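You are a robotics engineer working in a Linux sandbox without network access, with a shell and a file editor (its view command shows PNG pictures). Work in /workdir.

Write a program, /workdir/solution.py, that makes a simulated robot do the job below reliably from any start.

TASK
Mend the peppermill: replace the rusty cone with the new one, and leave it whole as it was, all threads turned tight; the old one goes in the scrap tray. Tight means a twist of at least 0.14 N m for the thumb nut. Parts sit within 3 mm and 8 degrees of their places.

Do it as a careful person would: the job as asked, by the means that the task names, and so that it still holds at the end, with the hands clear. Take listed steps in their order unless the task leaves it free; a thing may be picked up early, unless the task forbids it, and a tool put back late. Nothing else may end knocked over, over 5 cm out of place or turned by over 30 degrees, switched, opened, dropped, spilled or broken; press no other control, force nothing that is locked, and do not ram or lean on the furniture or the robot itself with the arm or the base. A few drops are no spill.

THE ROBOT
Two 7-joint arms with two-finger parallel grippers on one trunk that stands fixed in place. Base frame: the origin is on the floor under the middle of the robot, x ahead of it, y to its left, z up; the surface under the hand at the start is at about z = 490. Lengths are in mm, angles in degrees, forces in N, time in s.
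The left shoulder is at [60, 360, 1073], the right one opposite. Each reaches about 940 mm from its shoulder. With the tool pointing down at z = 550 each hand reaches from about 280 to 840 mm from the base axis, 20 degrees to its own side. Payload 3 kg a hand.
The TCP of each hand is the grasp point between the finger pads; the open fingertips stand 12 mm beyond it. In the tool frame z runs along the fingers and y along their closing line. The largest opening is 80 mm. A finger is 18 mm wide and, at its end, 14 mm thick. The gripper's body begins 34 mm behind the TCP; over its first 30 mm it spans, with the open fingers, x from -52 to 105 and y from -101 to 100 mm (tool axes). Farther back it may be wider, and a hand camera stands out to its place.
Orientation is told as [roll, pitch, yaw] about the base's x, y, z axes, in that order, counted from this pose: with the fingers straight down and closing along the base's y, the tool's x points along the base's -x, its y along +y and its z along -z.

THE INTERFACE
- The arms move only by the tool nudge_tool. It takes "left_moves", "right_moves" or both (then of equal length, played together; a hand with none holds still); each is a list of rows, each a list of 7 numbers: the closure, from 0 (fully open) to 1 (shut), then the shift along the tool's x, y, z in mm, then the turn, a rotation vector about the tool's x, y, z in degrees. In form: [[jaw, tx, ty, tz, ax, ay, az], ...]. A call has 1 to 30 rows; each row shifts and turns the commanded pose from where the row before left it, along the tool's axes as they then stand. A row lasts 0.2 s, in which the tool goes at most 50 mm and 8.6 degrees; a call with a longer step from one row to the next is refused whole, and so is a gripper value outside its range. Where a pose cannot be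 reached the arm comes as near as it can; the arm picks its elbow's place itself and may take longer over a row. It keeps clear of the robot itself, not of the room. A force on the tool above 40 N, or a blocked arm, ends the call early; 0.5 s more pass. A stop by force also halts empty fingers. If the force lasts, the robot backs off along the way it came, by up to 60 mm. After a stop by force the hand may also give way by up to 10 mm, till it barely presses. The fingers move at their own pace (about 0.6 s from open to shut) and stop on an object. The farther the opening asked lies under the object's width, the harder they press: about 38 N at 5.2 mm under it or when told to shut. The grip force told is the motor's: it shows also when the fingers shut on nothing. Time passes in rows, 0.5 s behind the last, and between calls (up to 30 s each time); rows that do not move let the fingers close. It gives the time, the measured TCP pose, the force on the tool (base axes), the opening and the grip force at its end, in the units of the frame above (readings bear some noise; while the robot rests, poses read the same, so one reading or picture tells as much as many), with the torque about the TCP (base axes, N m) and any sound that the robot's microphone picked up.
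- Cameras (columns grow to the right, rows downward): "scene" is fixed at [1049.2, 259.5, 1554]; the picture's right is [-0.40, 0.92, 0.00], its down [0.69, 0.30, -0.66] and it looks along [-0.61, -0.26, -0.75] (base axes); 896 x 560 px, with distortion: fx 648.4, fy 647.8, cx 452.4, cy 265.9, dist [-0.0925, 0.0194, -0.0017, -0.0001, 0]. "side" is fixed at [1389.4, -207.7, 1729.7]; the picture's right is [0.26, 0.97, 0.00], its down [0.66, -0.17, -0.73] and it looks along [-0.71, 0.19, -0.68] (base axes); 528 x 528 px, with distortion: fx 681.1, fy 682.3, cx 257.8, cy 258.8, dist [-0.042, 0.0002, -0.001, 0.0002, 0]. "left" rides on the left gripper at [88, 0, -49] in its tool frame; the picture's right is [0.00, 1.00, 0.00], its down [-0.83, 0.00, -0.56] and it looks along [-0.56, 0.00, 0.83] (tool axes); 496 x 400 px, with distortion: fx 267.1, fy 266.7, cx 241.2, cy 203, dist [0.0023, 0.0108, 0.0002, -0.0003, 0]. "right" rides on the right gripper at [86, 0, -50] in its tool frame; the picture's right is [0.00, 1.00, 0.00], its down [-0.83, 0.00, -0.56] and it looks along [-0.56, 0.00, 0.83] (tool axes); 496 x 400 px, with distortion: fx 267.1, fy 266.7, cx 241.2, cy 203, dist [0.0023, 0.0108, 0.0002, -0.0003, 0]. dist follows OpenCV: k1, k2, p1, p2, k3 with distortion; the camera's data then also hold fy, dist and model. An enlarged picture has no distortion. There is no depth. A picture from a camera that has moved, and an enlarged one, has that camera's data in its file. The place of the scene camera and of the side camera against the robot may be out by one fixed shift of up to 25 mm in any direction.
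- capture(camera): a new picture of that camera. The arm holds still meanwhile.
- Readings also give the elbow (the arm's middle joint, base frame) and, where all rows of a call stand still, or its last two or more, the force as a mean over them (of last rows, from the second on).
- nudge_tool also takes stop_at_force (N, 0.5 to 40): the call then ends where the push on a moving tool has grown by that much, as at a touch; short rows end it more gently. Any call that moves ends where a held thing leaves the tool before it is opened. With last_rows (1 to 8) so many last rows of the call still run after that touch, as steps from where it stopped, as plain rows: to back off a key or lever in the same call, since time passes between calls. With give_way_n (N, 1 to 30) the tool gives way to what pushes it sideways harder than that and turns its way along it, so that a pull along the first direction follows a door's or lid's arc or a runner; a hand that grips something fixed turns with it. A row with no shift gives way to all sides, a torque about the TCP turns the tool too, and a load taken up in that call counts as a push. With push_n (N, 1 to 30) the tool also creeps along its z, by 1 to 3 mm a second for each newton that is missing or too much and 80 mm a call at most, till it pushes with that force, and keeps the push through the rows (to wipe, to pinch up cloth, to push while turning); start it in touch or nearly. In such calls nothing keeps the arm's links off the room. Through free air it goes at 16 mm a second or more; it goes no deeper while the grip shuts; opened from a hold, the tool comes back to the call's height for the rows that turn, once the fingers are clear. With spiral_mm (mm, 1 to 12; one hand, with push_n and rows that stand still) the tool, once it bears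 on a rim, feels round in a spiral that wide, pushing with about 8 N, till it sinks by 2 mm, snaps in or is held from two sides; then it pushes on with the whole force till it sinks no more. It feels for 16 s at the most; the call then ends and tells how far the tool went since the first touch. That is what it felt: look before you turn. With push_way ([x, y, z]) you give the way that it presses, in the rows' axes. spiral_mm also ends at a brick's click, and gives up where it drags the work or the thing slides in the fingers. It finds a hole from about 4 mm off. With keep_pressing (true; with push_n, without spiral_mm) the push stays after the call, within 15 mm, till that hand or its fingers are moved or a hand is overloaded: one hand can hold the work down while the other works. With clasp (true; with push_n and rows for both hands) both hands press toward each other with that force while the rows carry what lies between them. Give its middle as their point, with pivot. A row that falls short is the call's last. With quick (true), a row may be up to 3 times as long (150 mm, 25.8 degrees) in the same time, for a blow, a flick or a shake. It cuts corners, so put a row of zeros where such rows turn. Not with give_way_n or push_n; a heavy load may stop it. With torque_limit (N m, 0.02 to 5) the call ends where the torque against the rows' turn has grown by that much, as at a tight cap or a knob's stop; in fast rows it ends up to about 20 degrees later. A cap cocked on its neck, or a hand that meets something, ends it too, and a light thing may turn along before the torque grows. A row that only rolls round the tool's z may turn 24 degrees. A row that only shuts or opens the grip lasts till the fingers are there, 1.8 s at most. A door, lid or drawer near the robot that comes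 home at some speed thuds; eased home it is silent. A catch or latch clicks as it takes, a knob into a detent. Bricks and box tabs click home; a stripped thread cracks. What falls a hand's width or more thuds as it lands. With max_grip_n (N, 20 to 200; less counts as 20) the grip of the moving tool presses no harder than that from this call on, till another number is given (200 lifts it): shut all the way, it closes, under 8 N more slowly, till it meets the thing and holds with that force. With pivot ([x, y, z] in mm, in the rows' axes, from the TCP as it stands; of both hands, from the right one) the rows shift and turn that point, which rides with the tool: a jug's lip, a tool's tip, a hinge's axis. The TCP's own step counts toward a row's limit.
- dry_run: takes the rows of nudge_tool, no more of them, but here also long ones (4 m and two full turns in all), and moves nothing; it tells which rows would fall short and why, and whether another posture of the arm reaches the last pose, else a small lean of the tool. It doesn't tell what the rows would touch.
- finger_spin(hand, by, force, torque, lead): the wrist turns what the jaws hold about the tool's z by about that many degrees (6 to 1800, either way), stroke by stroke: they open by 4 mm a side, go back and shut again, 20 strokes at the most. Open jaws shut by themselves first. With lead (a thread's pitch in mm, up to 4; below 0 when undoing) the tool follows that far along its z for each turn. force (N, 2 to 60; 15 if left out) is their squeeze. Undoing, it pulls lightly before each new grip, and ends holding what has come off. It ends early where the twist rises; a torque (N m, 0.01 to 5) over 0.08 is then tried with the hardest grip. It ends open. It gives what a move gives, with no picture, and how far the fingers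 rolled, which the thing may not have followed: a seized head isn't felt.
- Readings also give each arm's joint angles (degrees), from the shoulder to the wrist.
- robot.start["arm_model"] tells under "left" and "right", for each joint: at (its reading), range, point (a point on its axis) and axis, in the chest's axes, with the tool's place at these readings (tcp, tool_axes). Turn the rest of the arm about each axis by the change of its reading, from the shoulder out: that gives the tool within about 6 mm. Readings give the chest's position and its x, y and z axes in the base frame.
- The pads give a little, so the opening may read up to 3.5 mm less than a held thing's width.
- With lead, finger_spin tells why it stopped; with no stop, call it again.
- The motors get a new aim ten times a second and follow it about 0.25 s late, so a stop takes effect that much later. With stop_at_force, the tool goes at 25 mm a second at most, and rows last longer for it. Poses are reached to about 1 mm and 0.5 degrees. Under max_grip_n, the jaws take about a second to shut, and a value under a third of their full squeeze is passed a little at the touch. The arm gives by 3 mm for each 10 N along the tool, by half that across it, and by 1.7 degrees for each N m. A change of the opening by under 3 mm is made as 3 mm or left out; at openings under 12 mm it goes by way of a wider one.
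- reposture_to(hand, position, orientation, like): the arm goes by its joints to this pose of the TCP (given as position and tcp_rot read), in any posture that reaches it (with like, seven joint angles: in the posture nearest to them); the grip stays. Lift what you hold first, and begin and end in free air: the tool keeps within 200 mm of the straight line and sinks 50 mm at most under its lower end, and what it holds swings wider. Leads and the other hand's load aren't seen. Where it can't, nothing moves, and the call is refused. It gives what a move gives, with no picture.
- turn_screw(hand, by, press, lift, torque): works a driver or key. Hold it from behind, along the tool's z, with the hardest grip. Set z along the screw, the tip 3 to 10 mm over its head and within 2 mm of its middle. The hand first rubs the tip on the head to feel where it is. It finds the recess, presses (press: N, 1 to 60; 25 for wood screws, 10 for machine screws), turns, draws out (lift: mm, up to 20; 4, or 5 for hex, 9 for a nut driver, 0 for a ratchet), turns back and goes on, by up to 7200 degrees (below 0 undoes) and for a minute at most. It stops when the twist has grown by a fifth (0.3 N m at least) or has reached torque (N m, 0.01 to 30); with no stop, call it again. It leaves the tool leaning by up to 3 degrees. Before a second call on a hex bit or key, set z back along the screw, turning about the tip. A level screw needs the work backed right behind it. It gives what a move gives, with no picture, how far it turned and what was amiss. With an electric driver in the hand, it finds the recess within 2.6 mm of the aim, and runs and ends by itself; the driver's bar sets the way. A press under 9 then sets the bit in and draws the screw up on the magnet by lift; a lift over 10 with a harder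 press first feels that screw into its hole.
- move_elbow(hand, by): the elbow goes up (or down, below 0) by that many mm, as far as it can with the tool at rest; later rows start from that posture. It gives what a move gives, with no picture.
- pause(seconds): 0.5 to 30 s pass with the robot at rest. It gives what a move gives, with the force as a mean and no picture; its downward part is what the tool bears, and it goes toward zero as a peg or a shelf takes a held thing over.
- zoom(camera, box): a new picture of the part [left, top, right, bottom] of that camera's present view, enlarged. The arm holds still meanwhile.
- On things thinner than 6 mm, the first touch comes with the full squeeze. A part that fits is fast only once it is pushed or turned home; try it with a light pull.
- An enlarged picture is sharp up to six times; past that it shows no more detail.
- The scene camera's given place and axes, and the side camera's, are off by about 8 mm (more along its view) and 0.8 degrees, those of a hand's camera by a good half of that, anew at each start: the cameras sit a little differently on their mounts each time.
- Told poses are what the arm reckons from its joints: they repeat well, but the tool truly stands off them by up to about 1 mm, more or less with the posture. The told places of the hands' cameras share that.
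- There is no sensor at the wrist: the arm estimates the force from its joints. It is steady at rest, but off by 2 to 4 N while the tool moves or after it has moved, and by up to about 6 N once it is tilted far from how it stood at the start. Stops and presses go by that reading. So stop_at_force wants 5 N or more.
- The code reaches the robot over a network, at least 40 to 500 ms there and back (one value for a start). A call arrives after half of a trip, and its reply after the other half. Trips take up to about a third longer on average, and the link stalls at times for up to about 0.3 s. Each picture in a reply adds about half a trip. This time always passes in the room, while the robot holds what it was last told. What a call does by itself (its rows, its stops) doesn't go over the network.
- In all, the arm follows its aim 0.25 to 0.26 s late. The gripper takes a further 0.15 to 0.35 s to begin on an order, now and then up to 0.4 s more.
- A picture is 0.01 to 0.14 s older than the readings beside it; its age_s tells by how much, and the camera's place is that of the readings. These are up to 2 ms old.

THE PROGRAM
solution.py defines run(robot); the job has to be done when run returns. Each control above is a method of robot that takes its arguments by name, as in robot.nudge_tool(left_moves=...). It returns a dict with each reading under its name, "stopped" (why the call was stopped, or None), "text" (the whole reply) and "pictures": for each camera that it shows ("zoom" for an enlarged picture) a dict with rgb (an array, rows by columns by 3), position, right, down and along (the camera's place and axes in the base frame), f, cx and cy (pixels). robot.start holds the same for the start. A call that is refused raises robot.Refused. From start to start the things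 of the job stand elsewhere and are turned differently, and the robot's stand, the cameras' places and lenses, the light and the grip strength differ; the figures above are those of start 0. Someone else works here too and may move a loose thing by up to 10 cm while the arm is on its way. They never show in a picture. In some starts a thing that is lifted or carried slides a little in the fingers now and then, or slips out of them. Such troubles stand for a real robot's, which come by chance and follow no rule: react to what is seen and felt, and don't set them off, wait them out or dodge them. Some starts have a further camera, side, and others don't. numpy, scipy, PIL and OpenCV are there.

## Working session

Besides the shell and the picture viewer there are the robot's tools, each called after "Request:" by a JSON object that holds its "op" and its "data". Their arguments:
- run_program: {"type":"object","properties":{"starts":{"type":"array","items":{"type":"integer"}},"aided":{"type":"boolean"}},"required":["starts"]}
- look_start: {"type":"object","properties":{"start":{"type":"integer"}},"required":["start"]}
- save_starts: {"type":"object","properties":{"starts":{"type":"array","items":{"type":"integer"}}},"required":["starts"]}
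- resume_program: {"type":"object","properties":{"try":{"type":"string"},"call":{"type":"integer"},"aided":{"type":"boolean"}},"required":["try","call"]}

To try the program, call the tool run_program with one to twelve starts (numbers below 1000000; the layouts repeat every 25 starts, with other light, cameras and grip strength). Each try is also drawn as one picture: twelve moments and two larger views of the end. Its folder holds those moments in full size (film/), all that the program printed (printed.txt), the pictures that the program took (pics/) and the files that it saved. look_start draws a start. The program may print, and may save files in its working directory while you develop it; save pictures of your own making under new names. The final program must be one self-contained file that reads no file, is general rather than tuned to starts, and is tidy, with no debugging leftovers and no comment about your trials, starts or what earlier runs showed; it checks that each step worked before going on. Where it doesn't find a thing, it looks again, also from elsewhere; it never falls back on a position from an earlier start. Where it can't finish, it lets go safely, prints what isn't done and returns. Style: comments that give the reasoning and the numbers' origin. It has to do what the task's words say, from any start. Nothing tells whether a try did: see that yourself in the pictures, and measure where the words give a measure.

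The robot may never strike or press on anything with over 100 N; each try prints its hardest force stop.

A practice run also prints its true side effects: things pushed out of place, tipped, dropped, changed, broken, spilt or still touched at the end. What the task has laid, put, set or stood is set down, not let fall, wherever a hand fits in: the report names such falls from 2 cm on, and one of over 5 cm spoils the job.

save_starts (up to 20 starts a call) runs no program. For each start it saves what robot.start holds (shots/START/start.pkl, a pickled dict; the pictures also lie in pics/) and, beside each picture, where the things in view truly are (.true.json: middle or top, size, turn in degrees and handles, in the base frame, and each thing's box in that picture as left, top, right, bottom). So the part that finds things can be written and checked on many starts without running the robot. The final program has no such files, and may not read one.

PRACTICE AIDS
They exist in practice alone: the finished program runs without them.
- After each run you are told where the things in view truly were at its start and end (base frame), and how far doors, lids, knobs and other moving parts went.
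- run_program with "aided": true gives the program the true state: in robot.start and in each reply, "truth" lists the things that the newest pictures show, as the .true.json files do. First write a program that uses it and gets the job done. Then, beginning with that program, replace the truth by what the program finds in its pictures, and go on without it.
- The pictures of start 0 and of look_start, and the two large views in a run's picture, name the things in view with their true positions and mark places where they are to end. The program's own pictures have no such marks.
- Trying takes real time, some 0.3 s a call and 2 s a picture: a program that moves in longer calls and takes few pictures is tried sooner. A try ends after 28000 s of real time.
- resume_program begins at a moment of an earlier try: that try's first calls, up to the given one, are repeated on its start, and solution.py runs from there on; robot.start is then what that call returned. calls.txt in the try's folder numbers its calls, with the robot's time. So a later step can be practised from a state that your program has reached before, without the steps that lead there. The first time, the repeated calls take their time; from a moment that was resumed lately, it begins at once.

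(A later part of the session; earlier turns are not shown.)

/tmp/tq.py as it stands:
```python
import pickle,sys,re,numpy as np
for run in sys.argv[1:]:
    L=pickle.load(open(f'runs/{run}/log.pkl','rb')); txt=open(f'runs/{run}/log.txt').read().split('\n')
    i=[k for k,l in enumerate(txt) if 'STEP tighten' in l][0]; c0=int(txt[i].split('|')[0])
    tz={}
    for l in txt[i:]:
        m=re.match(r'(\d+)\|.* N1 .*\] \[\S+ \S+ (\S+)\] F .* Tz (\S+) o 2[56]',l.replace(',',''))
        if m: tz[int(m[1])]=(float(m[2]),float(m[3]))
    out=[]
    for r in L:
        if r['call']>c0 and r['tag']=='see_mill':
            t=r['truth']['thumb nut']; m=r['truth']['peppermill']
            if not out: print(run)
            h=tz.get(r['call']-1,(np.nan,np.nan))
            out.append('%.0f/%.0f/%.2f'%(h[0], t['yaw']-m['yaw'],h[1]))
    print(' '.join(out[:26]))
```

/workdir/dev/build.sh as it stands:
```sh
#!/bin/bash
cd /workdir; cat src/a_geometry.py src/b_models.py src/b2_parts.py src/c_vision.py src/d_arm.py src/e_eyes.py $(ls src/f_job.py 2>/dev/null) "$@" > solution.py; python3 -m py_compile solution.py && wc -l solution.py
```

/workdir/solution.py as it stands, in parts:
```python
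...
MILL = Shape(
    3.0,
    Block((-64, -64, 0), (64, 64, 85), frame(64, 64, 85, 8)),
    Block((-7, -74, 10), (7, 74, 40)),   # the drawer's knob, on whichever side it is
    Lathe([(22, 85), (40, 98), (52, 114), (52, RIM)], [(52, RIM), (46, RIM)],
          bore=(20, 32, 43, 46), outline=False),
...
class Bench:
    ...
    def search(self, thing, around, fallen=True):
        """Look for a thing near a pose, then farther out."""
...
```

Request:
{"op": "run_program", "data": {"starts": [1028,1013,1020,1023,1022,1030], "aided": true}}

```text
start 1028: the program ran to its end; ended at 623 s after 326 calls; force stops 0; side effects: none; picture: runs/053_start1028/film.png
truly, at the start (base frame, mm): peppermill middle [763.0, 182.0, 866.0], turned -95.0 degrees; new cone middle [743.0, 315.0, 806.0], turned 7.0 degrees; mill bridge middle [767.0, 181.0, 908.0], turned -95.0 degrees; setting wheel middle [767.0, 181.0, 921.0], turned -95.0 degrees; mill crank middle [763.0, 141.0, 946.0], turned -95.0 degrees; thumb nut middle [767.0, 181.0, 951.0], turned -95.0 degrees; rusty cone middle [767.0, 181.0, 894.0], turned -95.0 degrees; scrap tray top [685.0, -24.0, 788.0], turned -89.0 degrees; scrap tray middle [685.0, -24.0, 795.0], turned -89.0 degrees
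truly, at the end (base frame, mm): peppermill middle [764.0, 182.0, 866.0], turned -96.0 degrees; new cone middle [769.0, 182.0, 894.0], turned 7.0 degrees; mill bridge middle [769.0, 182.0, 908.0], turned -96.0 degrees; setting wheel middle [768.0, 182.0, 921.0], turned -96.0 degrees; mill crank middle [762.0, 142.0, 945.0], turned -99.0 degrees; thumb nut middle [768.0, 182.0, 951.0], turned 26.0 degrees; rusty cone middle [685.0, -24.0, 810.0], turned -100.0 degrees; scrap tray top [685.0, -24.0, 788.0], turned -89.0 degrees
The thumb nut bore a twist of 0.31 N m.
The mill is mended.

start 1013: the program ran to its end; ended at 626 s after 351 calls; force stops 0; side effects: none; picture: runs/053_start1013/film.png
truly, at the start (base frame, mm): peppermill middle [700.0, -31.0, 866.0], turned -99.0 degrees; new cone middle [729.0, 149.0, 806.0], turned -131.0 degrees; mill bridge middle [704.0, -32.0, 908.0], turned -99.0 degrees; setting wheel middle [704.0, -32.0, 921.0], turned -99.0 degrees; mill crank middle [698.0, -72.0, 945.0], turned -99.0 degrees; thumb nut middle [704.0, -32.0, 951.0], turned -99.0 degrees; rusty cone middle [704.0, -32.0, 894.0], turned -99.0 degrees; scrap tray top [692.0, -188.0, 788.0], turned -86.0 degrees; scrap tray middle [692.0, -188.0, 795.0], turned -86.0 degrees
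truly, at the end (base frame, mm): peppermill middle [701.0, -31.0, 866.0], turned -100.0 degrees; new cone middle [706.0, -32.0, 894.0], turned -133.0 degrees; mill bridge middle [706.0, -32.0, 908.0], turned -100.0 degrees; setting wheel middle [706.0, -32.0, 921.0], turned -101.0 degrees; mill crank middle [696.0, -71.0, 945.0], turned -104.0 degrees; thumb nut middle [706.0, -32.0, 951.0], turned -128.0 degrees; rusty cone middle [666.0, -190.0, 810.0], turned -105.0 degrees; scrap tray top [692.0, -188.0, 788.0], turned -86.0 degrees
Trying again: the crank slipped out of the fingers.
The thumb nut bore a twist of 0.24 N m.
The mill is mended.

start 1020: the program ran to its end; ended at 1008 s after 444 calls; force stops 0; side effects: none; picture: runs/053_start1020/film.png
truly, at the start (base frame, mm): peppermill middle [708.0, 14.0, 866.0], turned -93.0 degrees; new cone middle [737.0, 152.0, 806.0], turned 88.0 degrees; mill bridge middle [712.0, 13.0, 908.0], turned -93.0 degrees; setting wheel middle [712.0, 13.0, 921.0], turned -93.0 degrees; mill crank middle [710.0, -27.0, 946.0], turned -93.0 degrees; thumb nut middle [712.0, 13.0, 951.0], turned -93.0 degrees; rusty cone middle [712.0, 14.0, 894.0], turned -93.0 degrees; scrap tray top [675.0, -178.0, 788.0], turned -90.0 degrees; scrap tray middle [675.0, -178.0, 795.0], turned -90.0 degrees
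truly, at the end (base frame, mm): peppermill middle [708.0, 14.0, 866.0], turned -100.0 degrees; new cone middle [712.0, 13.0, 894.0], turned 79.0 degrees; mill bridge middle [713.0, 14.0, 908.0], turned -100.0 degrees; setting wheel middle [713.0, 13.0, 921.0], turned -101.0 degrees; mill crank middle [704.0, -26.0, 945.0], turned -102.0 degrees; thumb nut middle [713.0, 13.0, 951.0], turned -115.0 degrees; rusty cone middle [650.0, -165.0, 810.0], turned -92.0 degrees; scrap tray top [675.0, -180.0, 788.0], turned -90.0 degrees
truly, parts that move: white mailer front wall turns from 90 (shut) to 0 (open) degrees: 0 at the start, 0 to 0 on the way, 0 at the end
Trying again: the crank slipped out of the fingers.
Trying again: the fingers did not close on the crank.
Trying again: the fingers did not close on the crank.
The thumb nut bore a twist of 0.44 N m.
The mill is mended.

start 1023: the program ran to its end; ended at 757 s after 416 calls; force stops 0; side effects: none; picture: runs/053_start1023/film.png
truly, at the start (base frame, mm): peppermill middle [792.0, 77.0, 866.0], turned -132.0 degrees; new cone middle [771.0, 257.0, 806.0], turned 117.0 degrees; mill bridge middle [796.0, 74.0, 908.0], turned -132.0 degrees; setting wheel middle [796.0, 74.0, 921.0], turned -132.0 degrees; mill crank middle [769.0, 44.0, 946.0], turned -132.0 degrees; thumb nut middle [796.0, 74.0, 951.0], turned -132.0 degrees; rusty cone middle [796.0, 74.0, 894.0], turned -132.0 degrees; scrap tray top [728.0, -101.0, 788.0], turned -92.0 degrees; scrap tray middle [728.0, -101.0, 795.0], turned -92.0 degrees; green work board middle [808.0, 55.0, 777.0], turned -92.0 degrees
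truly, at the end (base frame, mm): peppermill middle [792.0, 78.0, 866.0], turned -133.0 degrees; new cone middle [795.0, 75.0, 894.0], turned 112.0 degrees; mill bridge middle [796.0, 76.0, 908.0], turned -132.0 degrees; setting wheel middle [795.0, 75.0, 921.0], turned -134.0 degrees; mill crank middle [767.0, 46.0, 945.0], turned -135.0 degrees; thumb nut middle [795.0, 75.0, 951.0], turned 162.0 degrees; rusty cone middle [702.0, -100.0, 810.0], turned -122.0 degrees; scrap tray top [728.0, -101.0, 788.0], turned -92.0 degrees; green work board middle [808.0, 55.0, 777.0], turned -92.0 degrees
Trying again: the crank slipped out of the fingers.
Trying again: the rusty cone slipped out of the fingers.
The thumb nut bore a twist of 0.32 N m.
The thumb nut bore a twist of 0.17 N m.
The mill is mended.

start 1022: the program ran to its end; ended at 699 s after 366 calls; force stops 0; side effects: none; picture: runs/053_start1022/film.png
truly, at the start (base frame, mm): peppermill middle [770.0, 148.0, 866.0], turned -83.0 degrees; new cone middle [770.0, 343.0, 806.0], turned -66.0 degrees; mill bridge middle [775.0, 149.0, 908.0], turned -83.0 degrees; setting wheel middle [775.0, 149.0, 921.0], turned -83.0 degrees; mill crank middle [779.0, 108.0, 946.0], turned -83.0 degrees; thumb nut middle [775.0, 149.0, 951.0], turned -83.0 degrees; rusty cone middle [775.0, 149.0, 894.0], turned -83.0 degrees; scrap tray top [725.0, -28.0, 788.0], turned -90.0 degrees; scrap tray middle [725.0, -28.0, 795.0], turned -90.0 degrees
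truly, at the end (base frame, mm): peppermill middle [770.0, 148.0, 866.0], turned -84.0 degrees; new cone middle [774.0, 149.0, 894.0], turned -66.0 degrees; mill bridge middle [774.0, 150.0, 908.0], turned -84.0 degrees; setting wheel middle [774.0, 149.0, 921.0], turned -82.0 degrees; mill crank middle [778.0, 109.0, 945.0], turned -85.0 degrees; thumb nut middle [774.0, 149.0, 951.0], turned -126.0 degrees; rusty cone middle [725.0, -29.0, 810.0], turned -83.0 degrees; scrap tray top [725.0, -28.0, 788.0], turned -90.0 degrees
The thumb nut bore a twist of 0.26 N m.
The thumb nut bore a twist of 0.23 N m.
The mill is mended.

start 1030: the program ran to its end; ended at 641 s after 369 calls; force stops 0; side effects: none; picture: runs/053_start1030/film.png
truly, at the start (base frame, mm): peppermill middle [805.0, 150.0, 866.0], turned -110.0 degrees; new cone middle [724.0, 280.0, 806.0], turned -92.0 degrees; mill bridge middle [810.0, 149.0, 908.0], turned -110.0 degrees; setting wheel middle [810.0, 149.0, 921.0], turned -110.0 degrees; mill crank middle [796.0, 111.0, 946.0], turned -110.0 degrees; thumb nut middle [810.0, 149.0, 951.0], turned -110.0 degrees; rusty cone middle [810.0, 149.0, 894.0], turned -110.0 degrees; scrap tray top [677.0, -27.0, 788.0], turned -92.0 degrees; scrap tray middle [677.0, -27.0, 795.0], turned -92.0 degrees
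truly, at the end (base frame, mm): peppermill middle [806.0, 151.0, 866.0], turned -111.0 degrees; new cone middle [810.0, 150.0, 894.0], turned -92.0 degrees; mill bridge middle [810.0, 149.0, 908.0], turned -110.0 degrees; setting wheel middle [810.0, 149.0, 921.0], turned -112.0 degrees; mill crank middle [795.0, 112.0, 945.0], turned -112.0 degrees; thumb nut middle [810.0, 150.0, 951.0], turned -125.0 degrees; rusty cone middle [677.0, -28.0, 810.0], turned -110.0 degrees; scrap tray top [678.0, -27.0, 788.0], turned -92.0 degrees
The thumb nut bore a twist of 0.24 N m.
The thumb nut bore a twist of 0.29 N m.
The mill is mended.
```

```bash
cd /workdir && cp dev/fallback_051.py solution.py; python3 dev/tq.py '053*' | sed -e 's/^rise.*| /rise /' | cut -c1-190; python3 - <<'E'
import glob,re
for f in sorted(glob.glob('runs/053*/log.txt')):
    cur=None; out=[]; g=None; allm=[]
    for l in open(f):
        if 'STEP tighten' in l: cur=[]; out.append(cur)
        elif 'STEP' in l: cur=None
        m=re.search(r'see_mill MILL \S+ \[(\S+) (\S+) (\S+) y(\S+)',l)
        if m:
            allm.append(float(m[4]))
            if cur is not None: cur.append(float(m[4]))
        t=re.search(r' N1 .*Tz (\S+) o (\S+) (\S+)',l)
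        if t and cur is not None and float(t[2])<30: g=t[3]
    y0=out[0][0]
    print(f.split('/')[1],g,'before %.1f'%((y0-allm[2]+45)%90-45),' | '.join(' '.join('%.1f'%(y-y0) for y in c) for c in out))
E
grep -E "STEP|SETBACK|GRASP|DO |LYING.*score 0.[4-9]" runs/053_start1020/log.txt | sed -n 1,60p | cut -c1-220
```

```text
== 053_start1013
rise 6.4 5.6 4.5 3.5 2.5 1.4 0.6 T 0.6  idle 0.01
   -13 6 15 11 25 28 23 8 21 37 29 31 53 25 26 17 38 24 21 32 30 13
== 053_start1020
rise 6.5 5.5 4.4 3.4 2.4 1.4 0.5 T 0.4  idle -0.01
   4 32 20 30 23 19 26 30 32 34 53 45 29 21 31 42 45 36 52 30 19 29 33 42 54 47
== 053_start1022
rise 6.1 5.7 4.7 3.7 2.7 1.7 0.6 T 0.6 C T 0.3  idle 0.04
   3 10 20 8 9 11 3 6 -10 -14 9 13 4 4 1 18 35 23 13 33
   5 35 19 11 10 28 45
== 053_start1023
rise 6.5 5.4 4.3 3.2 3.2 2.0 1.1 0.1 T 0.1 C T 0.4  idle 0.09
   7 9 28 27 21 50
   2 41 31 21 46 53 27 35 41 19 16 22 37 12 19 27 16 9 3 25 29
== 053_start1028
rise 6.3 5.4 4.4 3.3 2.3 1.3 0.4 T 0.4  idle -0.04
   0 5 0 9 21 22 13 27 26 23 34 39 36 40 22 26
== 053_start1030
rise 6.2 5.2 4.0 3.1 2.1 0.9 0.6 T 0.7 C T 0.1  idle 0.12
   6 8 -1 -2 -5 1 0 11 6 -1 -3 1 2 0 0 6 12 20 11 27 26 29
   10 27 26 18 38 35
053_start1013 30.8 before -0.8 0.0 0.8 0.8 0.8 0.7 0.7 0.8 0.7 1.1 0.7 0.8 0.8 0.7 0.9 0.8 0.9 0.3 0.2 -0.3 -0.3 -0.1
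053_start1020 38.3 before -2.7 0.0 0.6 0.3 0.6 0.5 0.7 0.5 0.9 0.9 1.0 0.8 0.7 0.8 0.8 0.6 1.1 -0.9 -1.8 -1.8 -1.8 -1.8 -1.8 -2.1 -2.2 -3.3 -4.9
053_start1022 41.8 before -0.7 0.0 0.2 0.2 0.6 0.7 0.7 1.0 0.9 0.5 0.7 0.9 0.6 0.6 | -0.2 -0.1 0.1 0.1 0.5 0.5 0.5 0.4
053_start1023 41.4 before -1.0 0.0 0.4 -0.4 -0.4 -0.5 0.9 | 0.1 -0.1 -0.3 -0.4 -0.4 -0.5 -1.0 0.7 0.8 -0.1 -0.3 -0.4 -0.4 -0.4 -0.3 -0.4 -0.5 -0.3 -0.3 -0.4 -1.5
053_start1028 38.8 before -0.9 0.0 0.7 0.9 0.9 0.8 0.6 0.7 0.8 0.8 0.8 0.7 0.7 0.8 0.9
053_start1030 32.0 before -1.2 0.0 -0.1 0.6 0.3 0.3 0.3 0.5 0.2 0.3 | 0.2 0.0 1.6 -0.7 1.3 0.1 0.0
1|3 STEP _ca
16|39 STEP take_stock
20|46 DO search scrap tray
26|57 LYING scrap tray at [ 612. -161.  792.] score 0.66 [674.03 -178.58 784.24 y90.1 t0.0] gap -0.0 truth [675.0, -178.0, 795.0] tilt 0 off [-1.  -0.6  0.1] 10s
26|57 DO search new cone
32|75 LYING new cone at [725. 148. 792.] score 0.55 [736.37 151.79 784.24 y-132.0 t0.0] gap 0.0 truth [737.0, 152.0, 806.0] tilt 0 off [-0.6 -0.2  0.2] 23s
32|75 STEP park thumb nut
89|183 DO set_on_table thumb nut
94|196 STEP park crank
97|200 GRASP crank [711.32 12.86 926.31 y-87.3 t0.0] tool [711.32  12.86 940.81 -87.33   0.     0.  ] askew 0 truth [713.0, -28.0, 944.0] tilt 4 off [0.2 1.2 2.3]
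103|211 DO set_on_table crank
104|214 SETBACK the crank slipped out of the fingers
104|214 DO pick_up crank
104|214 DO find_lost crank
108|219 DO search crank
114|233 LYING crank at [594. -52. 792.] score 0.70 [569.00 -151.57 781.73 y97.2 t77.8] gap 0.0 truth [584.0, -109.0, 783.0] tilt 78 off [-0.6 -0.6  0.5] 31s
116|267 GRASP crank [569.48 -151.48 781.89 y97.4 t78.0] tool [ 576.08 -144.09  794.7  -168.55    8.36   11.54] askew 68 truth [584.0, -109.0, 783.0] tilt 78 off [-0.3 -0.4  0.1]
122|277 SETBACK the fingers did not close on the crank
122|277 DO pick_up crank
122|277 DO find_lost crank
123|279 DO search crank
129|293 LYING crank at [ 600. -161.  792.] score 0.45 [571.03 -145.19 789.75 y97.9 t78.9] gap 1.7 truth [581.0, -101.0, 783.0] tilt 78 off [ 3.9 -2.   7.2] 28s
133|327 LYING crank at [ 585. -103.  790.] score 0.67 [566.15 -143.26 781.74 y96.9 t78.1] gap 0.0 truth [581.0, -101.0, 783.0] tilt 78 off [-0.3 -0.3  0.5] 38s
136|367 GRASP crank [566.33 -143.21 781.96 y97.1 t79.2] tool [ 573.23 -135.97  794.68   10.97    8.9    12.77] askew 68 truth [581.0, -101.0, 783.0] tilt 78 off [-0.1 -0.2  0.2]
142|378 SETBACK the fingers did not close on the crank
142|378 DO pick_up crank
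142|378 DO find_lost crank
143|378 DO search crank
149|390 LYING crank at [ 599. -153.  792.] score 0.54 [564.99 -135.42 783.94 y97.1 t78.3] gap 0.0 truth [579.0, -93.0, 783.0] tilt 78 off [ 0.4 -0.4  1. ] 29s
149|390 DO drag crank
155|434 DO find_lost crank
156|435 DO search crank
166|481 LYING crank at [518. -78. 792.] score 0.72 [506.26 -146.28 781.78 y89.2 t78.6] gap 0.0 truth [527.0, -106.0, 783.0] tilt 78 off [-0.6 -0.7 -0.2] 36s
169|515 GRASP crank [506.59 -145.48 781.93 y89.1 t80.1] tool [538.57 -65.37 788.71  -1.73  -2.54  28.1 ] askew 52 truth [527.0, -106.0, 783.0] tilt 78 off [-0.1  0.   0.1]
175|523 DO set_on_table crank
180|534 DO pick_up crank
180|534 DO find_lost crank
181|536 DO search crank
187|548 LYING crank at [553. 128. 792.] score 0.63 [555.30 126.60 770.69 y93.8 t2.5] gap 0.0 truth [553.0, 167.0, 789.0] tilt 3 off [-0.4  0.1 -0.1] 27s
194|597 GRASP crank [555.03 126.74 770.78 y93.8 t2.2] tool [554.93 127.28 785.27  73.8   -2.15  -0.42] askew 0 truth [553.0, 167.0, 789.0] tilt 3 off [-0.7  0.1  0.2]
200|606 DO set_on_table crank
205|617 STEP park setting wheel
207|620 GRASP setting wheel [710.95 12.73 916.01 y87.6 t0.0] tool [710.95  12.73 929.51  72.64   0.     0.  ] askew 0 truth [712.0, 13.0, 921.0] tilt 0 off [-1.  -0.3  0. ]
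213|630 DO set_on_table setting wheel
218|642 STEP park bridge
220|648 GRASP bridge [711.20 12.76 902.34 y87.7 t0.0] tool [711.2   12.76 916.84 -92.35   0.     0.  ] askew 0 truth [711.0, 13.0, 908.0] tilt 0 off [ 0.2 -0.2  0.8]
226|658 DO set_on_table bridge
231|672 STEP scrap
233|675 GRASP rusty cone [710.87 12.86 872.15 y87.6 t0.0] tool [710.87  12.86 917.15  -2.43   0.     0.  ] askew 0 truth [711.0, 13.0, 894.0] tilt 0 off [-0.1 -0.1  0.1]
247|700 STEP put_on new cone
247|700 DO pick_up new cone
249|705 GRASP new cone [736.35 152.23 784.23 y93.0 t0.1] tool [736.4  152.15 829.23  47.99   0.11   0.06] askew 0 truth [737.0, 152.0, 806.0] tilt 0 off [-0.6  0.2  0.2]
264|732 STEP put_on bridge
264|732 DO pick_up bridge
266|736 GRASP bridge [503.14 -33.97 769.99 y177.3 t0.4] tool [503.05 -33.99 784.49  -2.66   0.09  -0.35] askew 0 truth [503.0, -34.0, 776.0] tilt 0 off [0.1 0.  0.5]
281|764 STEP put_on setting wheel
281|764 DO pick_up setting wheel
283|768 GRASP setting wheel [472.46 59.98 770.29 y42.8 t0.1] tool [472.47  60.02 783.79 -92.22  -0.14   0.05] askew 0 truth [473.0, 60.0, 775.0] tilt 0 off [-0.5 -0.   0.3]
298|793 STEP put_on crank
298|793 DO pick_up crank
```

```bash
cd /workdir && dev/build.sh && awk 'length>100 {print FILENAME": "FNR": "length": "$0}' solution.py; grep -c -i -E "debug|truth|pickle" solution.py
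```

```text
2040 solution.py
0
```

Request:
{"op": "run_program", "data": {"starts": [2034,2035,2036,2037,2038,2039,2040,2041,2042,2043,2044,2045]}}

```text
start 2034: the program ran to its end; ended at 633 s after 360 calls; force stops 0; side effects: none; picture: runs/054_start2034/film.png
truly, at the start (base frame, mm): peppermill middle [781.0, 122.0, 866.0], turned -118.0 degrees; new cone middle [733.0, 256.0, 806.0], turned 140.0 degrees; mill bridge middle [785.0, 120.0, 908.0], turned -118.0 degrees; setting wheel middle [785.0, 120.0, 921.0], turned -118.0 degrees; mill crank middle [767.0, 84.0, 946.0], turned -118.0 degrees; thumb nut middle [785.0, 120.0, 951.0], turned -118.0 degrees; rusty cone middle [785.0, 120.0, 894.0], turned -118.0 degrees; scrap tray top [696.0, -58.0, 788.0], turned -86.0 degrees; scrap tray middle [696.0, -58.0, 795.0], turned -86.0 degrees
truly, at the end (base frame, mm): peppermill middle [782.0, 122.0, 866.0], turned -118.0 degrees; new cone middle [785.0, 120.0, 894.0], turned 139.0 degrees; mill bridge middle [786.0, 120.0, 908.0], turned -118.0 degrees; setting wheel middle [786.0, 120.0, 921.0], turned -120.0 degrees; mill crank middle [767.0, 84.0, 945.0], turned -118.0 degrees; thumb nut middle [786.0, 120.0, 951.0], turned 5.0 degrees; rusty cone middle [696.0, -58.0, 810.0], turned -118.0 degrees; scrap tray top [696.0, -58.0, 788.0], turned -86.0 degrees
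The thumb nut bore a twist of 0.26 N m.
The thumb nut bore a twist of 0.35 N m.
The mill is mended.

start 2035: the program ran to its end; ended at 763 s after 387 calls; force stops 0; side effects: none; picture: runs/054_start2035/film.png
truly, at the start (base frame, mm): peppermill middle [731.0, 78.0, 866.0], turned -92.0 degrees; new cone middle [741.0, 366.0, 782.0], turned 141.0 degrees; mill bridge middle [736.0, 78.0, 908.0], turned -92.0 degrees; setting wheel middle [736.0, 78.0, 921.0], turned -92.0 degrees; mill crank middle [734.0, 38.0, 946.0], turned -92.0 degrees; thumb nut middle [736.0, 78.0, 951.0], turned -92.0 degrees; rusty cone middle [736.0, 78.0, 894.0], turned -92.0 degrees; scrap tray top [678.0, -46.0, 788.0], turned -92.0 degrees; scrap tray middle [678.0, -46.0, 795.0], turned -92.0 degrees
truly, at the end (base frame, mm): peppermill middle [726.0, 79.0, 866.0], turned -101.0 degrees; new cone middle [731.0, 78.0, 894.0], turned 165.0 degrees; mill bridge middle [731.0, 78.0, 908.0], turned -101.0 degrees; setting wheel middle [731.0, 78.0, 921.0], turned -100.0 degrees; mill crank middle [721.0, 39.0, 945.0], turned -104.0 degrees; thumb nut middle [731.0, 78.0, 951.0], turned -148.0 degrees; rusty cone middle [677.0, -46.0, 810.0], turned -72.0 degrees; scrap tray top [678.0, -46.0, 788.0], turned -92.0 degrees
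Trying again: the crank slipped out of the fingers.
The thumb nut bore a twist of 0.32 N m.
The mill is mended.

start 2036: the program ran to its end; ended at 649 s after 347 calls; force stops 0; side effects: none; picture: runs/054_start2036/film.png
truly, at the start (base frame, mm): peppermill middle [750.0, 95.0, 866.0], turned -102.0 degrees; new cone middle [668.0, 279.0, 806.0], turned 152.0 degrees; mill bridge middle [754.0, 94.0, 908.0], turned -102.0 degrees; setting wheel middle [754.0, 94.0, 921.0], turned -102.0 degrees; mill crank middle [746.0, 55.0, 946.0], turned -102.0 degrees; thumb nut middle [754.0, 94.0, 951.0], turned -102.0 degrees; rusty cone middle [754.0, 94.0, 894.0], turned -102.0 degrees; scrap tray top [633.0, -89.0, 788.0], turned -90.0 degrees; scrap tray middle [633.0, -89.0, 795.0], turned -90.0 degrees
truly, at the end (base frame, mm): peppermill middle [749.0, 95.0, 866.0], turned -102.0 degrees; new cone middle [753.0, 94.0, 894.0], turned 151.0 degrees; mill bridge middle [753.0, 93.0, 908.0], turned -102.0 degrees; setting wheel middle [753.0, 94.0, 921.0], turned -103.0 degrees; mill crank middle [742.0, 56.0, 945.0], turned -106.0 degrees; thumb nut middle [753.0, 94.0, 951.0], turned 19.0 degrees; rusty cone middle [633.0, -89.0, 810.0], turned -102.0 degrees; scrap tray top [633.0, -89.0, 788.0], turned -90.0 degrees
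Trying again: the crank slipped out of the fingers.
The thumb nut bore a twist of 0.17 N m.
The mill is mended.

start 2037: the program ran to its end; ended at 823 s after 367 calls; force stops 0; side effects: none; picture: runs/054_start2037/film.png
truly, at the start (base frame, mm): peppermill middle [736.0, 92.0, 866.0], turned -109.0 degrees; new cone middle [708.0, 248.0, 806.0], turned 1.0 degrees; mill bridge middle [741.0, 91.0, 908.0], turned -109.0 degrees; setting wheel middle [741.0, 91.0, 921.0], turned -109.0 degrees; mill crank middle [727.0, 53.0, 946.0], turned -109.0 degrees; thumb nut middle [741.0, 91.0, 951.0], turned -109.0 degrees; rusty cone middle [741.0, 91.0, 894.0], turned -109.0 degrees; scrap tray top [623.0, -66.0, 788.0], turned -93.0 degrees; scrap tray middle [623.0, -66.0, 795.0], turned -93.0 degrees
truly, at the end (base frame, mm): peppermill middle [737.0, 93.0, 866.0], turned -110.0 degrees; new cone middle [741.0, 91.0, 894.0], turned 4.0 degrees; mill bridge middle [741.0, 91.0, 908.0], turned -110.0 degrees; setting wheel middle [741.0, 91.0, 921.0], turned -111.0 degrees; mill crank middle [725.0, 55.0, 945.0], turned -114.0 degrees; thumb nut middle [741.0, 92.0, 951.0], turned -117.0 degrees; rusty cone middle [623.0, -66.0, 810.0], turned -108.0 degrees; scrap tray top [623.0, -66.0, 788.0], turned -93.0 degrees
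Trying again: the new cone did not go down to its seat.
Trying again: the bridge did not go down to its seat.
The thumb nut bore a twist of 0.22 N m.
The mill is mended.

start 2038: the program ran to its end; ended at 611 s after 355 calls; force stops 0; side effects: none; picture: runs/054_start2038/film.png
truly, at the start (base frame, mm): peppermill middle [700.0, -32.0, 866.0], turned -99.0 degrees; new cone middle [729.0, 148.0, 806.0], turned -131.0 degrees; mill bridge middle [704.0, -32.0, 908.0], turned -99.0 degrees; setting wheel middle [704.0, -32.0, 921.0], turned -99.0 degrees; mill crank middle [698.0, -72.0, 945.0], turned -99.0 degrees; thumb nut middle [704.0, -32.0, 951.0], turned -99.0 degrees; rusty cone middle [704.0, -32.0, 894.0], turned -99.0 degrees; scrap tray top [692.0, -188.0, 788.0], turned -86.0 degrees; scrap tray middle [692.0, -188.0, 795.0], turned -86.0 degrees; green work board middle [755.0, -25.0, 777.0], turned -86.0 degrees
truly, at the end (base frame, mm): peppermill middle [700.0, -31.0, 866.0], turned -99.0 degrees; new cone middle [705.0, -32.0, 894.0], turned -132.0 degrees; mill bridge middle [705.0, -31.0, 908.0], turned -100.0 degrees; setting wheel middle [705.0, -32.0, 921.0], turned -102.0 degrees; mill crank middle [698.0, -71.0, 945.0], turned -101.0 degrees; thumb nut middle [705.0, -32.0, 951.0], turned -112.0 degrees; rusty cone middle [667.0, -189.0, 810.0], turned -102.0 degrees; scrap tray top [692.0, -188.0, 788.0], turned -86.0 degrees; green work board middle [755.0, -25.0, 777.0], turned -86.0 degrees
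The thumb nut bore a twist of 0.30 N m.
The thumb nut bore a twist of 0.35 N m.
The mill is mended.

start 2039: the program ran to its end; ended at 606 s after 358 calls; force stops 0; side effects: none; picture: runs/054_start2039/film.png
truly, at the start (base frame, mm): peppermill middle [688.0, -26.0, 866.0], turned -77.0 degrees; new cone middle [728.0, 105.0, 806.0], turned -108.0 degrees; mill bridge middle [693.0, -25.0, 908.0], turned -77.0 degrees; setting wheel middle [693.0, -25.0, 921.0], turned -77.0 degrees; mill crank middle [702.0, -64.0, 946.0], turned -77.0 degrees; thumb nut middle [693.0, -25.0, 951.0], turned -77.0 degrees; rusty cone middle [692.0, -25.0, 894.0], turned -77.0 degrees; scrap tray top [676.0, -188.0, 788.0], turned -85.0 degrees; scrap tray middle [676.0, -188.0, 795.0], turned -85.0 degrees
truly, at the end (base frame, mm): peppermill middle [687.0, -26.0, 866.0], turned -77.0 degrees; new cone middle [692.0, -25.0, 894.0], turned -109.0 degrees; mill bridge middle [692.0, -25.0, 908.0], turned -77.0 degrees; setting wheel middle [692.0, -25.0, 921.0], turned -77.0 degrees; mill crank middle [700.0, -64.0, 945.0], turned -79.0 degrees; thumb nut middle [692.0, -25.0, 951.0], turned -66.0 degrees; rusty cone middle [651.0, -175.0, 810.0], turned -97.0 degrees; scrap tray top [676.0, -188.0, 788.0], turned -85.0 degrees
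The thumb nut bore a twist of 0.34 N m.
The thumb nut bore a twist of 0.34 N m.
The mill is mended.

start 2040: the program ran to its end; ended at 781 s after 385 calls; force stops 0; side effects: none; picture: runs/054_start2040/film.png
truly, at the start (base frame, mm): peppermill middle [763.0, 19.0, 866.0], turned -96.0 degrees; new cone middle [775.0, 235.0, 806.0], turned 145.0 degrees; mill bridge middle [767.0, 18.0, 908.0], turned -96.0 degrees; setting wheel middle [767.0, 18.0, 921.0], turned -96.0 degrees; mill crank middle [763.0, -22.0, 945.0], turned -96.0 degrees; thumb nut middle [767.0, 18.0, 951.0], turned -96.0 degrees; rusty cone middle [767.0, 18.0, 894.0], turned -96.0 degrees; scrap tray top [731.0, -113.0, 788.0], turned -91.0 degrees; scrap tray middle [731.0, -113.0, 795.0], turned -91.0 degrees
truly, at the end (base frame, mm): peppermill middle [762.0, 19.0, 866.0], turned -97.0 degrees; new cone middle [767.0, 18.0, 894.0], turned 141.0 degrees; mill bridge middle [767.0, 19.0, 908.0], turned -97.0 degrees; setting wheel middle [767.0, 18.0, 921.0], turned -98.0 degrees; mill crank middle [760.0, -22.0, 945.0], turned -99.0 degrees; thumb nut middle [767.0, 18.0, 951.0], turned -99.0 degrees; rusty cone middle [706.0, -97.0, 810.0], turned -38.0 degrees; scrap tray top [730.0, -113.0, 788.0], turned -91.0 degrees; green work board middle [809.0, 44.0, 777.0], turned -91.0 degrees; scrap tray middle [730.0, -113.0, 795.0], turned -91.0 degrees
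The thumb nut bore a twist of 0.28 N m.
The thumb nut bore a twist of 0.33 N m.
The mill is mended.

start 2041: the program ran to its end; ended at 673 s after 359 calls; force stops 0; side effects: none; picture: runs/054_start2041/film.png
truly, at the start (base frame, mm): peppermill middle [652.0, 98.0, 866.0], turned -69.0 degrees; new cone middle [701.0, 288.0, 806.0], turned -97.0 degrees; mill bridge middle [656.0, 100.0, 908.0], turned -69.0 degrees; setting wheel middle [656.0, 100.0, 921.0], turned -69.0 degrees; mill crank middle [670.0, 62.0, 946.0], turned -69.0 degrees; thumb nut middle [656.0, 100.0, 951.0], turned -69.0 degrees; rusty cone middle [656.0, 100.0, 894.0], turned -69.0 degrees; scrap tray top [625.0, -78.0, 788.0], turned -90.0 degrees; scrap tray middle [625.0, -78.0, 795.0], turned -90.0 degrees; green work board middle [700.0, 80.0, 777.0], turned -90.0 degrees
truly, at the end (base frame, mm): peppermill middle [652.0, 98.0, 866.0], turned -70.0 degrees; new cone middle [657.0, 100.0, 894.0], turned -87.0 degrees; mill bridge middle [657.0, 99.0, 908.0], turned -70.0 degrees; setting wheel middle [657.0, 100.0, 921.0], turned -70.0 degrees; mill crank middle [669.0, 62.0, 945.0], turned -72.0 degrees; thumb nut middle [657.0, 100.0, 951.0], turned -138.0 degrees; rusty cone middle [626.0, -77.0, 810.0], turned -70.0 degrees; scrap tray top [625.0, -78.0, 788.0], turned -90.0 degrees; green work board middle [700.0, 80.0, 777.0], turned -90.0 degrees
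Trying again: the thumb nut slipped out of the fingers.
Trying again: the new cone slipped out of the fingers.
The thumb nut bore a twist of 0.31 N m.
The mill is mended.

start 2042: the program ran to its end; ended at 598 s after 361 calls; force stops 0; side effects: none; picture: runs/054_start2042/film.png
truly, at the start (base frame, mm): peppermill middle [678.0, 96.0, 866.0], turned -93.0 degrees; new cone middle [694.0, 280.0, 806.0], turned 80.0 degrees; mill bridge middle [682.0, 96.0, 908.0], turned -93.0 degrees; setting wheel middle [682.0, 96.0, 921.0], turned -93.0 degrees; mill crank middle [680.0, 55.0, 946.0], turned -93.0 degrees; thumb nut middle [682.0, 96.0, 951.0], turned -93.0 degrees; rusty cone middle [682.0, 96.0, 894.0], turned -93.0 degrees; scrap tray top [625.0, -55.0, 788.0], turned -88.0 degrees; scrap tray middle [625.0, -55.0, 795.0], turned -88.0 degrees; green work board middle [693.0, 106.0, 777.0], turned -88.0 degrees
truly, at the end (base frame, mm): peppermill middle [678.0, 96.0, 866.0], turned -94.0 degrees; new cone middle [683.0, 96.0, 894.0], turned 78.0 degrees; mill bridge middle [683.0, 97.0, 908.0], turned -94.0 degrees; setting wheel middle [683.0, 96.0, 921.0], turned -95.0 degrees; mill crank middle [679.0, 55.0, 945.0], turned -95.0 degrees; thumb nut middle [682.0, 96.0, 951.0], turned -116.0 degrees; rusty cone middle [625.0, -55.0, 810.0], turned -73.0 degrees; scrap tray top [625.0, -55.0, 788.0], turned -88.0 degrees; green work board middle [693.0, 106.0, 777.0], turned -88.0 degrees
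truly, parts that move: white mailer front wall turns from 90 (shut) to 0 (open) degrees: 0 at the start, 0 to 0 on the way, 0 at the end; white mailer left front ear turns from 90 (shut) to 0 (open) degrees: -0 at the start, -0 to -0 on the way, -0 at the end
The thumb nut bore a twist of 0.20 N m.
The mill is mended.

start 2043: the program ran to its end; ended at 742 s after 338 calls; force stops 0; side effects: none; picture: runs/054_start2043/film.png
truly, at the start (base frame, mm): peppermill middle [738.0, 91.0, 866.0], turned -111.0 degrees; new cone middle [723.0, 258.0, 806.0], turned 45.0 degrees; mill bridge middle [743.0, 90.0, 908.0], turned -111.0 degrees; setting wheel middle [743.0, 90.0, 921.0], turned -111.0 degrees; mill crank middle [728.0, 52.0, 946.0], turned -111.0 degrees; thumb nut middle [743.0, 90.0, 951.0], turned -111.0 degrees; rusty cone middle [743.0, 90.0, 894.0], turned -111.0 degrees; scrap tray top [681.0, -86.0, 788.0], turned -91.0 degrees; scrap tray middle [681.0, -86.0, 795.0], turned -91.0 degrees
truly, at the end (base frame, mm): peppermill middle [739.0, 91.0, 866.0], turned -111.0 degrees; new cone middle [743.0, 90.0, 894.0], turned 24.0 degrees; mill bridge middle [743.0, 90.0, 908.0], turned -111.0 degrees; setting wheel middle [743.0, 90.0, 921.0], turned -112.0 degrees; mill crank middle [727.0, 53.0, 945.0], turned -114.0 degrees; thumb nut middle [743.0, 90.0, 951.0], turned -117.0 degrees; rusty cone middle [681.0, -85.0, 810.0], turned -111.0 degrees; scrap tray top [681.0, -86.0, 788.0], turned -91.0 degrees
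Trying again: the new cone slipped out of the fingers.
The thumb nut bore a twist of 0.34 N m.
The mill is mended.

start 2044: the program ran to its end; ended at 623 s after 357 calls; force stops 0; side effects: none; picture: runs/054_start2044/film.png
truly, at the start (base frame, mm): peppermill middle [715.0, 42.0, 866.0], turned -79.0 degrees; new cone middle [719.0, 216.0, 806.0], turned -85.0 degrees; mill bridge middle [720.0, 43.0, 908.0], turned -79.0 degrees; setting wheel middle [720.0, 43.0, 921.0], turned -79.0 degrees; mill crank middle [727.0, 4.0, 946.0], turned -79.0 degrees; thumb nut middle [720.0, 43.0, 951.0], turned -79.0 degrees; rusty cone middle [720.0, 43.0, 894.0], turned -79.0 degrees; scrap tray top [700.0, -122.0, 788.0], turned -80.0 degrees; scrap tray middle [700.0, -122.0, 795.0], turned -80.0 degrees
truly, at the end (base frame, mm): peppermill middle [715.0, 43.0, 866.0], turned -79.0 degrees; new cone middle [720.0, 44.0, 894.0], turned -80.0 degrees; mill bridge middle [720.0, 44.0, 908.0], turned -79.0 degrees; setting wheel middle [720.0, 44.0, 921.0], turned -82.0 degrees; mill crank middle [725.0, 4.0, 945.0], turned -83.0 degrees; thumb nut middle [720.0, 44.0, 951.0], turned -76.0 degrees; rusty cone middle [676.0, -126.0, 810.0], turned -59.0 degrees; scrap tray top [700.0, -122.0, 788.0], turned -80.0 degrees
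Trying again: the fingers did not close on the new cone.
The thumb nut bore a twist of 0.37 N m.
The mill is mended.

start 2045: the program ran to its end; ended at 798 s after 391 calls; force stops 0; side effects: none; picture: runs/054_start2045/film.png
truly, at the start (base frame, mm): peppermill middle [708.0, 14.0, 866.0], turned -93.0 degrees; new cone middle [737.0, 152.0, 806.0], turned 88.0 degrees; mill bridge middle [712.0, 13.0, 908.0], turned -93.0 degrees; setting wheel middle [712.0, 13.0, 921.0], turned -93.0 degrees; mill crank middle [710.0, -27.0, 946.0], turned -93.0 degrees; thumb nut middle [712.0, 13.0, 951.0], turned -93.0 degrees; rusty cone middle [712.0, 14.0, 894.0], turned -93.0 degrees; scrap tray top [675.0, -178.0, 788.0], turned -90.0 degrees; scrap tray middle [675.0, -178.0, 795.0], turned -90.0 degrees
truly, at the end (base frame, mm): peppermill middle [708.0, 14.0, 866.0], turned -93.0 degrees; new cone middle [712.0, 13.0, 894.0], turned 88.0 degrees; mill bridge middle [713.0, 14.0, 908.0], turned -93.0 degrees; setting wheel middle [712.0, 13.0, 921.0], turned -96.0 degrees; mill crank middle [709.0, -27.0, 945.0], turned -95.0 degrees; thumb nut middle [712.0, 14.0, 951.0], turned -110.0 degrees; rusty cone middle [651.0, -177.0, 810.0], turned 167.0 degrees; scrap tray top [675.0, -178.0, 788.0], turned -90.0 degrees
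The thumb nut bore a twist of 0.13 N m.
The thumb nut bore a twist of 0.24 N m.
The mill is mended.
```

```bash
cd /workdir && cp solution.py dev/fallback_054.py && dev/build.sh dev/debug.py dev/p3.py dev/p5.py
```

```text
2225 solution.py
```

Request:
{"op": "run_program", "data": {"starts": [2037,2035,1019], "aided": true}}

```text
start 2037: the program ran to its end; ended at 716 s after 342 calls; force stops 0; side effects: none; picture: runs/055_start2037/film.png
truly, at the start (base frame, mm): peppermill middle [736.0, 92.0, 866.0], turned -109.0 degrees; new cone middle [708.0, 248.0, 806.0], turned 1.0 degrees; mill bridge middle [741.0, 91.0, 908.0], turned -109.0 degrees; setting wheel middle [741.0, 91.0, 921.0], turned -109.0 degrees; mill crank middle [727.0, 53.0, 946.0], turned -109.0 degrees; thumb nut middle [741.0, 91.0, 951.0], turned -109.0 degrees; rusty cone middle [741.0, 91.0, 894.0], turned -109.0 degrees; scrap tray top [623.0, -66.0, 788.0], turned -93.0 degrees; scrap tray middle [623.0, -66.0, 795.0], turned -93.0 degrees
truly, at the end (base frame, mm): peppermill middle [737.0, 93.0, 866.0], turned -112.0 degrees; new cone middle [741.0, 91.0, 894.0], turned -2.0 degrees; mill bridge middle [741.0, 90.0, 908.0], turned -111.0 degrees; setting wheel middle [741.0, 91.0, 921.0], turned -112.0 degrees; mill crank middle [724.0, 55.0, 945.0], turned -114.0 degrees; thumb nut middle [741.0, 92.0, 951.0], turned -119.0 degrees; rusty cone middle [622.0, -66.0, 810.0], turned -112.0 degrees; scrap tray top [623.0, -66.0, 788.0], turned -93.0 degrees
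Trying again: the rusty cone slipped out of the fingers.
The thumb nut bore a twist of 0.15 N m.
The mill is mended.

start 2035: the program ran to its end; ended at 821 s after 408 calls; force stops 0; side effects: none; picture: runs/055_start2035/film.png
truly, at the start (base frame, mm): peppermill middle [731.0, 78.0, 866.0], turned -92.0 degrees; new cone middle [741.0, 366.0, 782.0], turned 141.0 degrees; mill bridge middle [736.0, 78.0, 908.0], turned -92.0 degrees; setting wheel middle [736.0, 78.0, 921.0], turned -92.0 degrees; mill crank middle [734.0, 38.0, 946.0], turned -92.0 degrees; thumb nut middle [736.0, 78.0, 951.0], turned -92.0 degrees; rusty cone middle [736.0, 78.0, 894.0], turned -92.0 degrees; scrap tray top [678.0, -46.0, 788.0], turned -92.0 degrees; scrap tray middle [678.0, -46.0, 795.0], turned -92.0 degrees
truly, at the end (base frame, mm): peppermill middle [730.0, 78.0, 866.0], turned -93.0 degrees; new cone middle [735.0, 78.0, 894.0], turned 165.0 degrees; mill bridge middle [735.0, 78.0, 908.0], turned -93.0 degrees; setting wheel middle [735.0, 77.0, 921.0], turned -102.0 degrees; mill crank middle [731.0, 38.0, 945.0], turned -96.0 degrees; thumb nut middle [735.0, 78.0, 951.0], turned -159.0 degrees; rusty cone middle [677.0, -46.0, 810.0], turned -72.0 degrees; scrap tray top [678.0, -46.0, 788.0], turned -92.0 degrees
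Trying again: the bridge slipped out of the fingers.
The thumb nut bore a twist of 0.35 N m.
The mill is mended.

start 1019: the program ran to its end; ended at 583 s after 315 calls; force stops 0; side effects: none; picture: runs/055_start1019/film.png
truly, at the start (base frame, mm): peppermill middle [715.0, 42.0, 866.0], turned -79.0 degrees; new cone middle [719.0, 216.0, 806.0], turned -85.0 degrees; mill bridge middle [720.0, 43.0, 908.0], turned -79.0 degrees; setting wheel middle [720.0, 43.0, 921.0], turned -79.0 degrees; mill crank middle [727.0, 4.0, 946.0], turned -79.0 degrees; thumb nut middle [720.0, 43.0, 951.0], turned -79.0 degrees; rusty cone middle [720.0, 43.0, 894.0], turned -79.0 degrees; scrap tray top [700.0, -122.0, 788.0], turned -80.0 degrees; scrap tray middle [700.0, -122.0, 795.0], turned -80.0 degrees; green work board middle [747.0, 47.0, 777.0], turned -80.0 degrees
truly, at the end (base frame, mm): peppermill middle [714.0, 43.0, 866.0], turned -79.0 degrees; new cone middle [718.0, 44.0, 894.0], turned -86.0 degrees; mill bridge middle [718.0, 44.0, 908.0], turned -79.0 degrees; setting wheel middle [719.0, 44.0, 921.0], turned -80.0 degrees; mill crank middle [724.0, 4.0, 945.0], turned -82.0 degrees; thumb nut middle [718.0, 44.0, 951.0], turned -76.0 degrees; rusty cone middle [676.0, -126.0, 810.0], turned -79.0 degrees; scrap tray top [700.0, -122.0, 788.0], turned -80.0 degrees; green work board middle [747.0, 47.0, 777.0], turned -80.0 degrees
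The thumb nut bore a twist of 0.29 N m.
The mill is mended.
```

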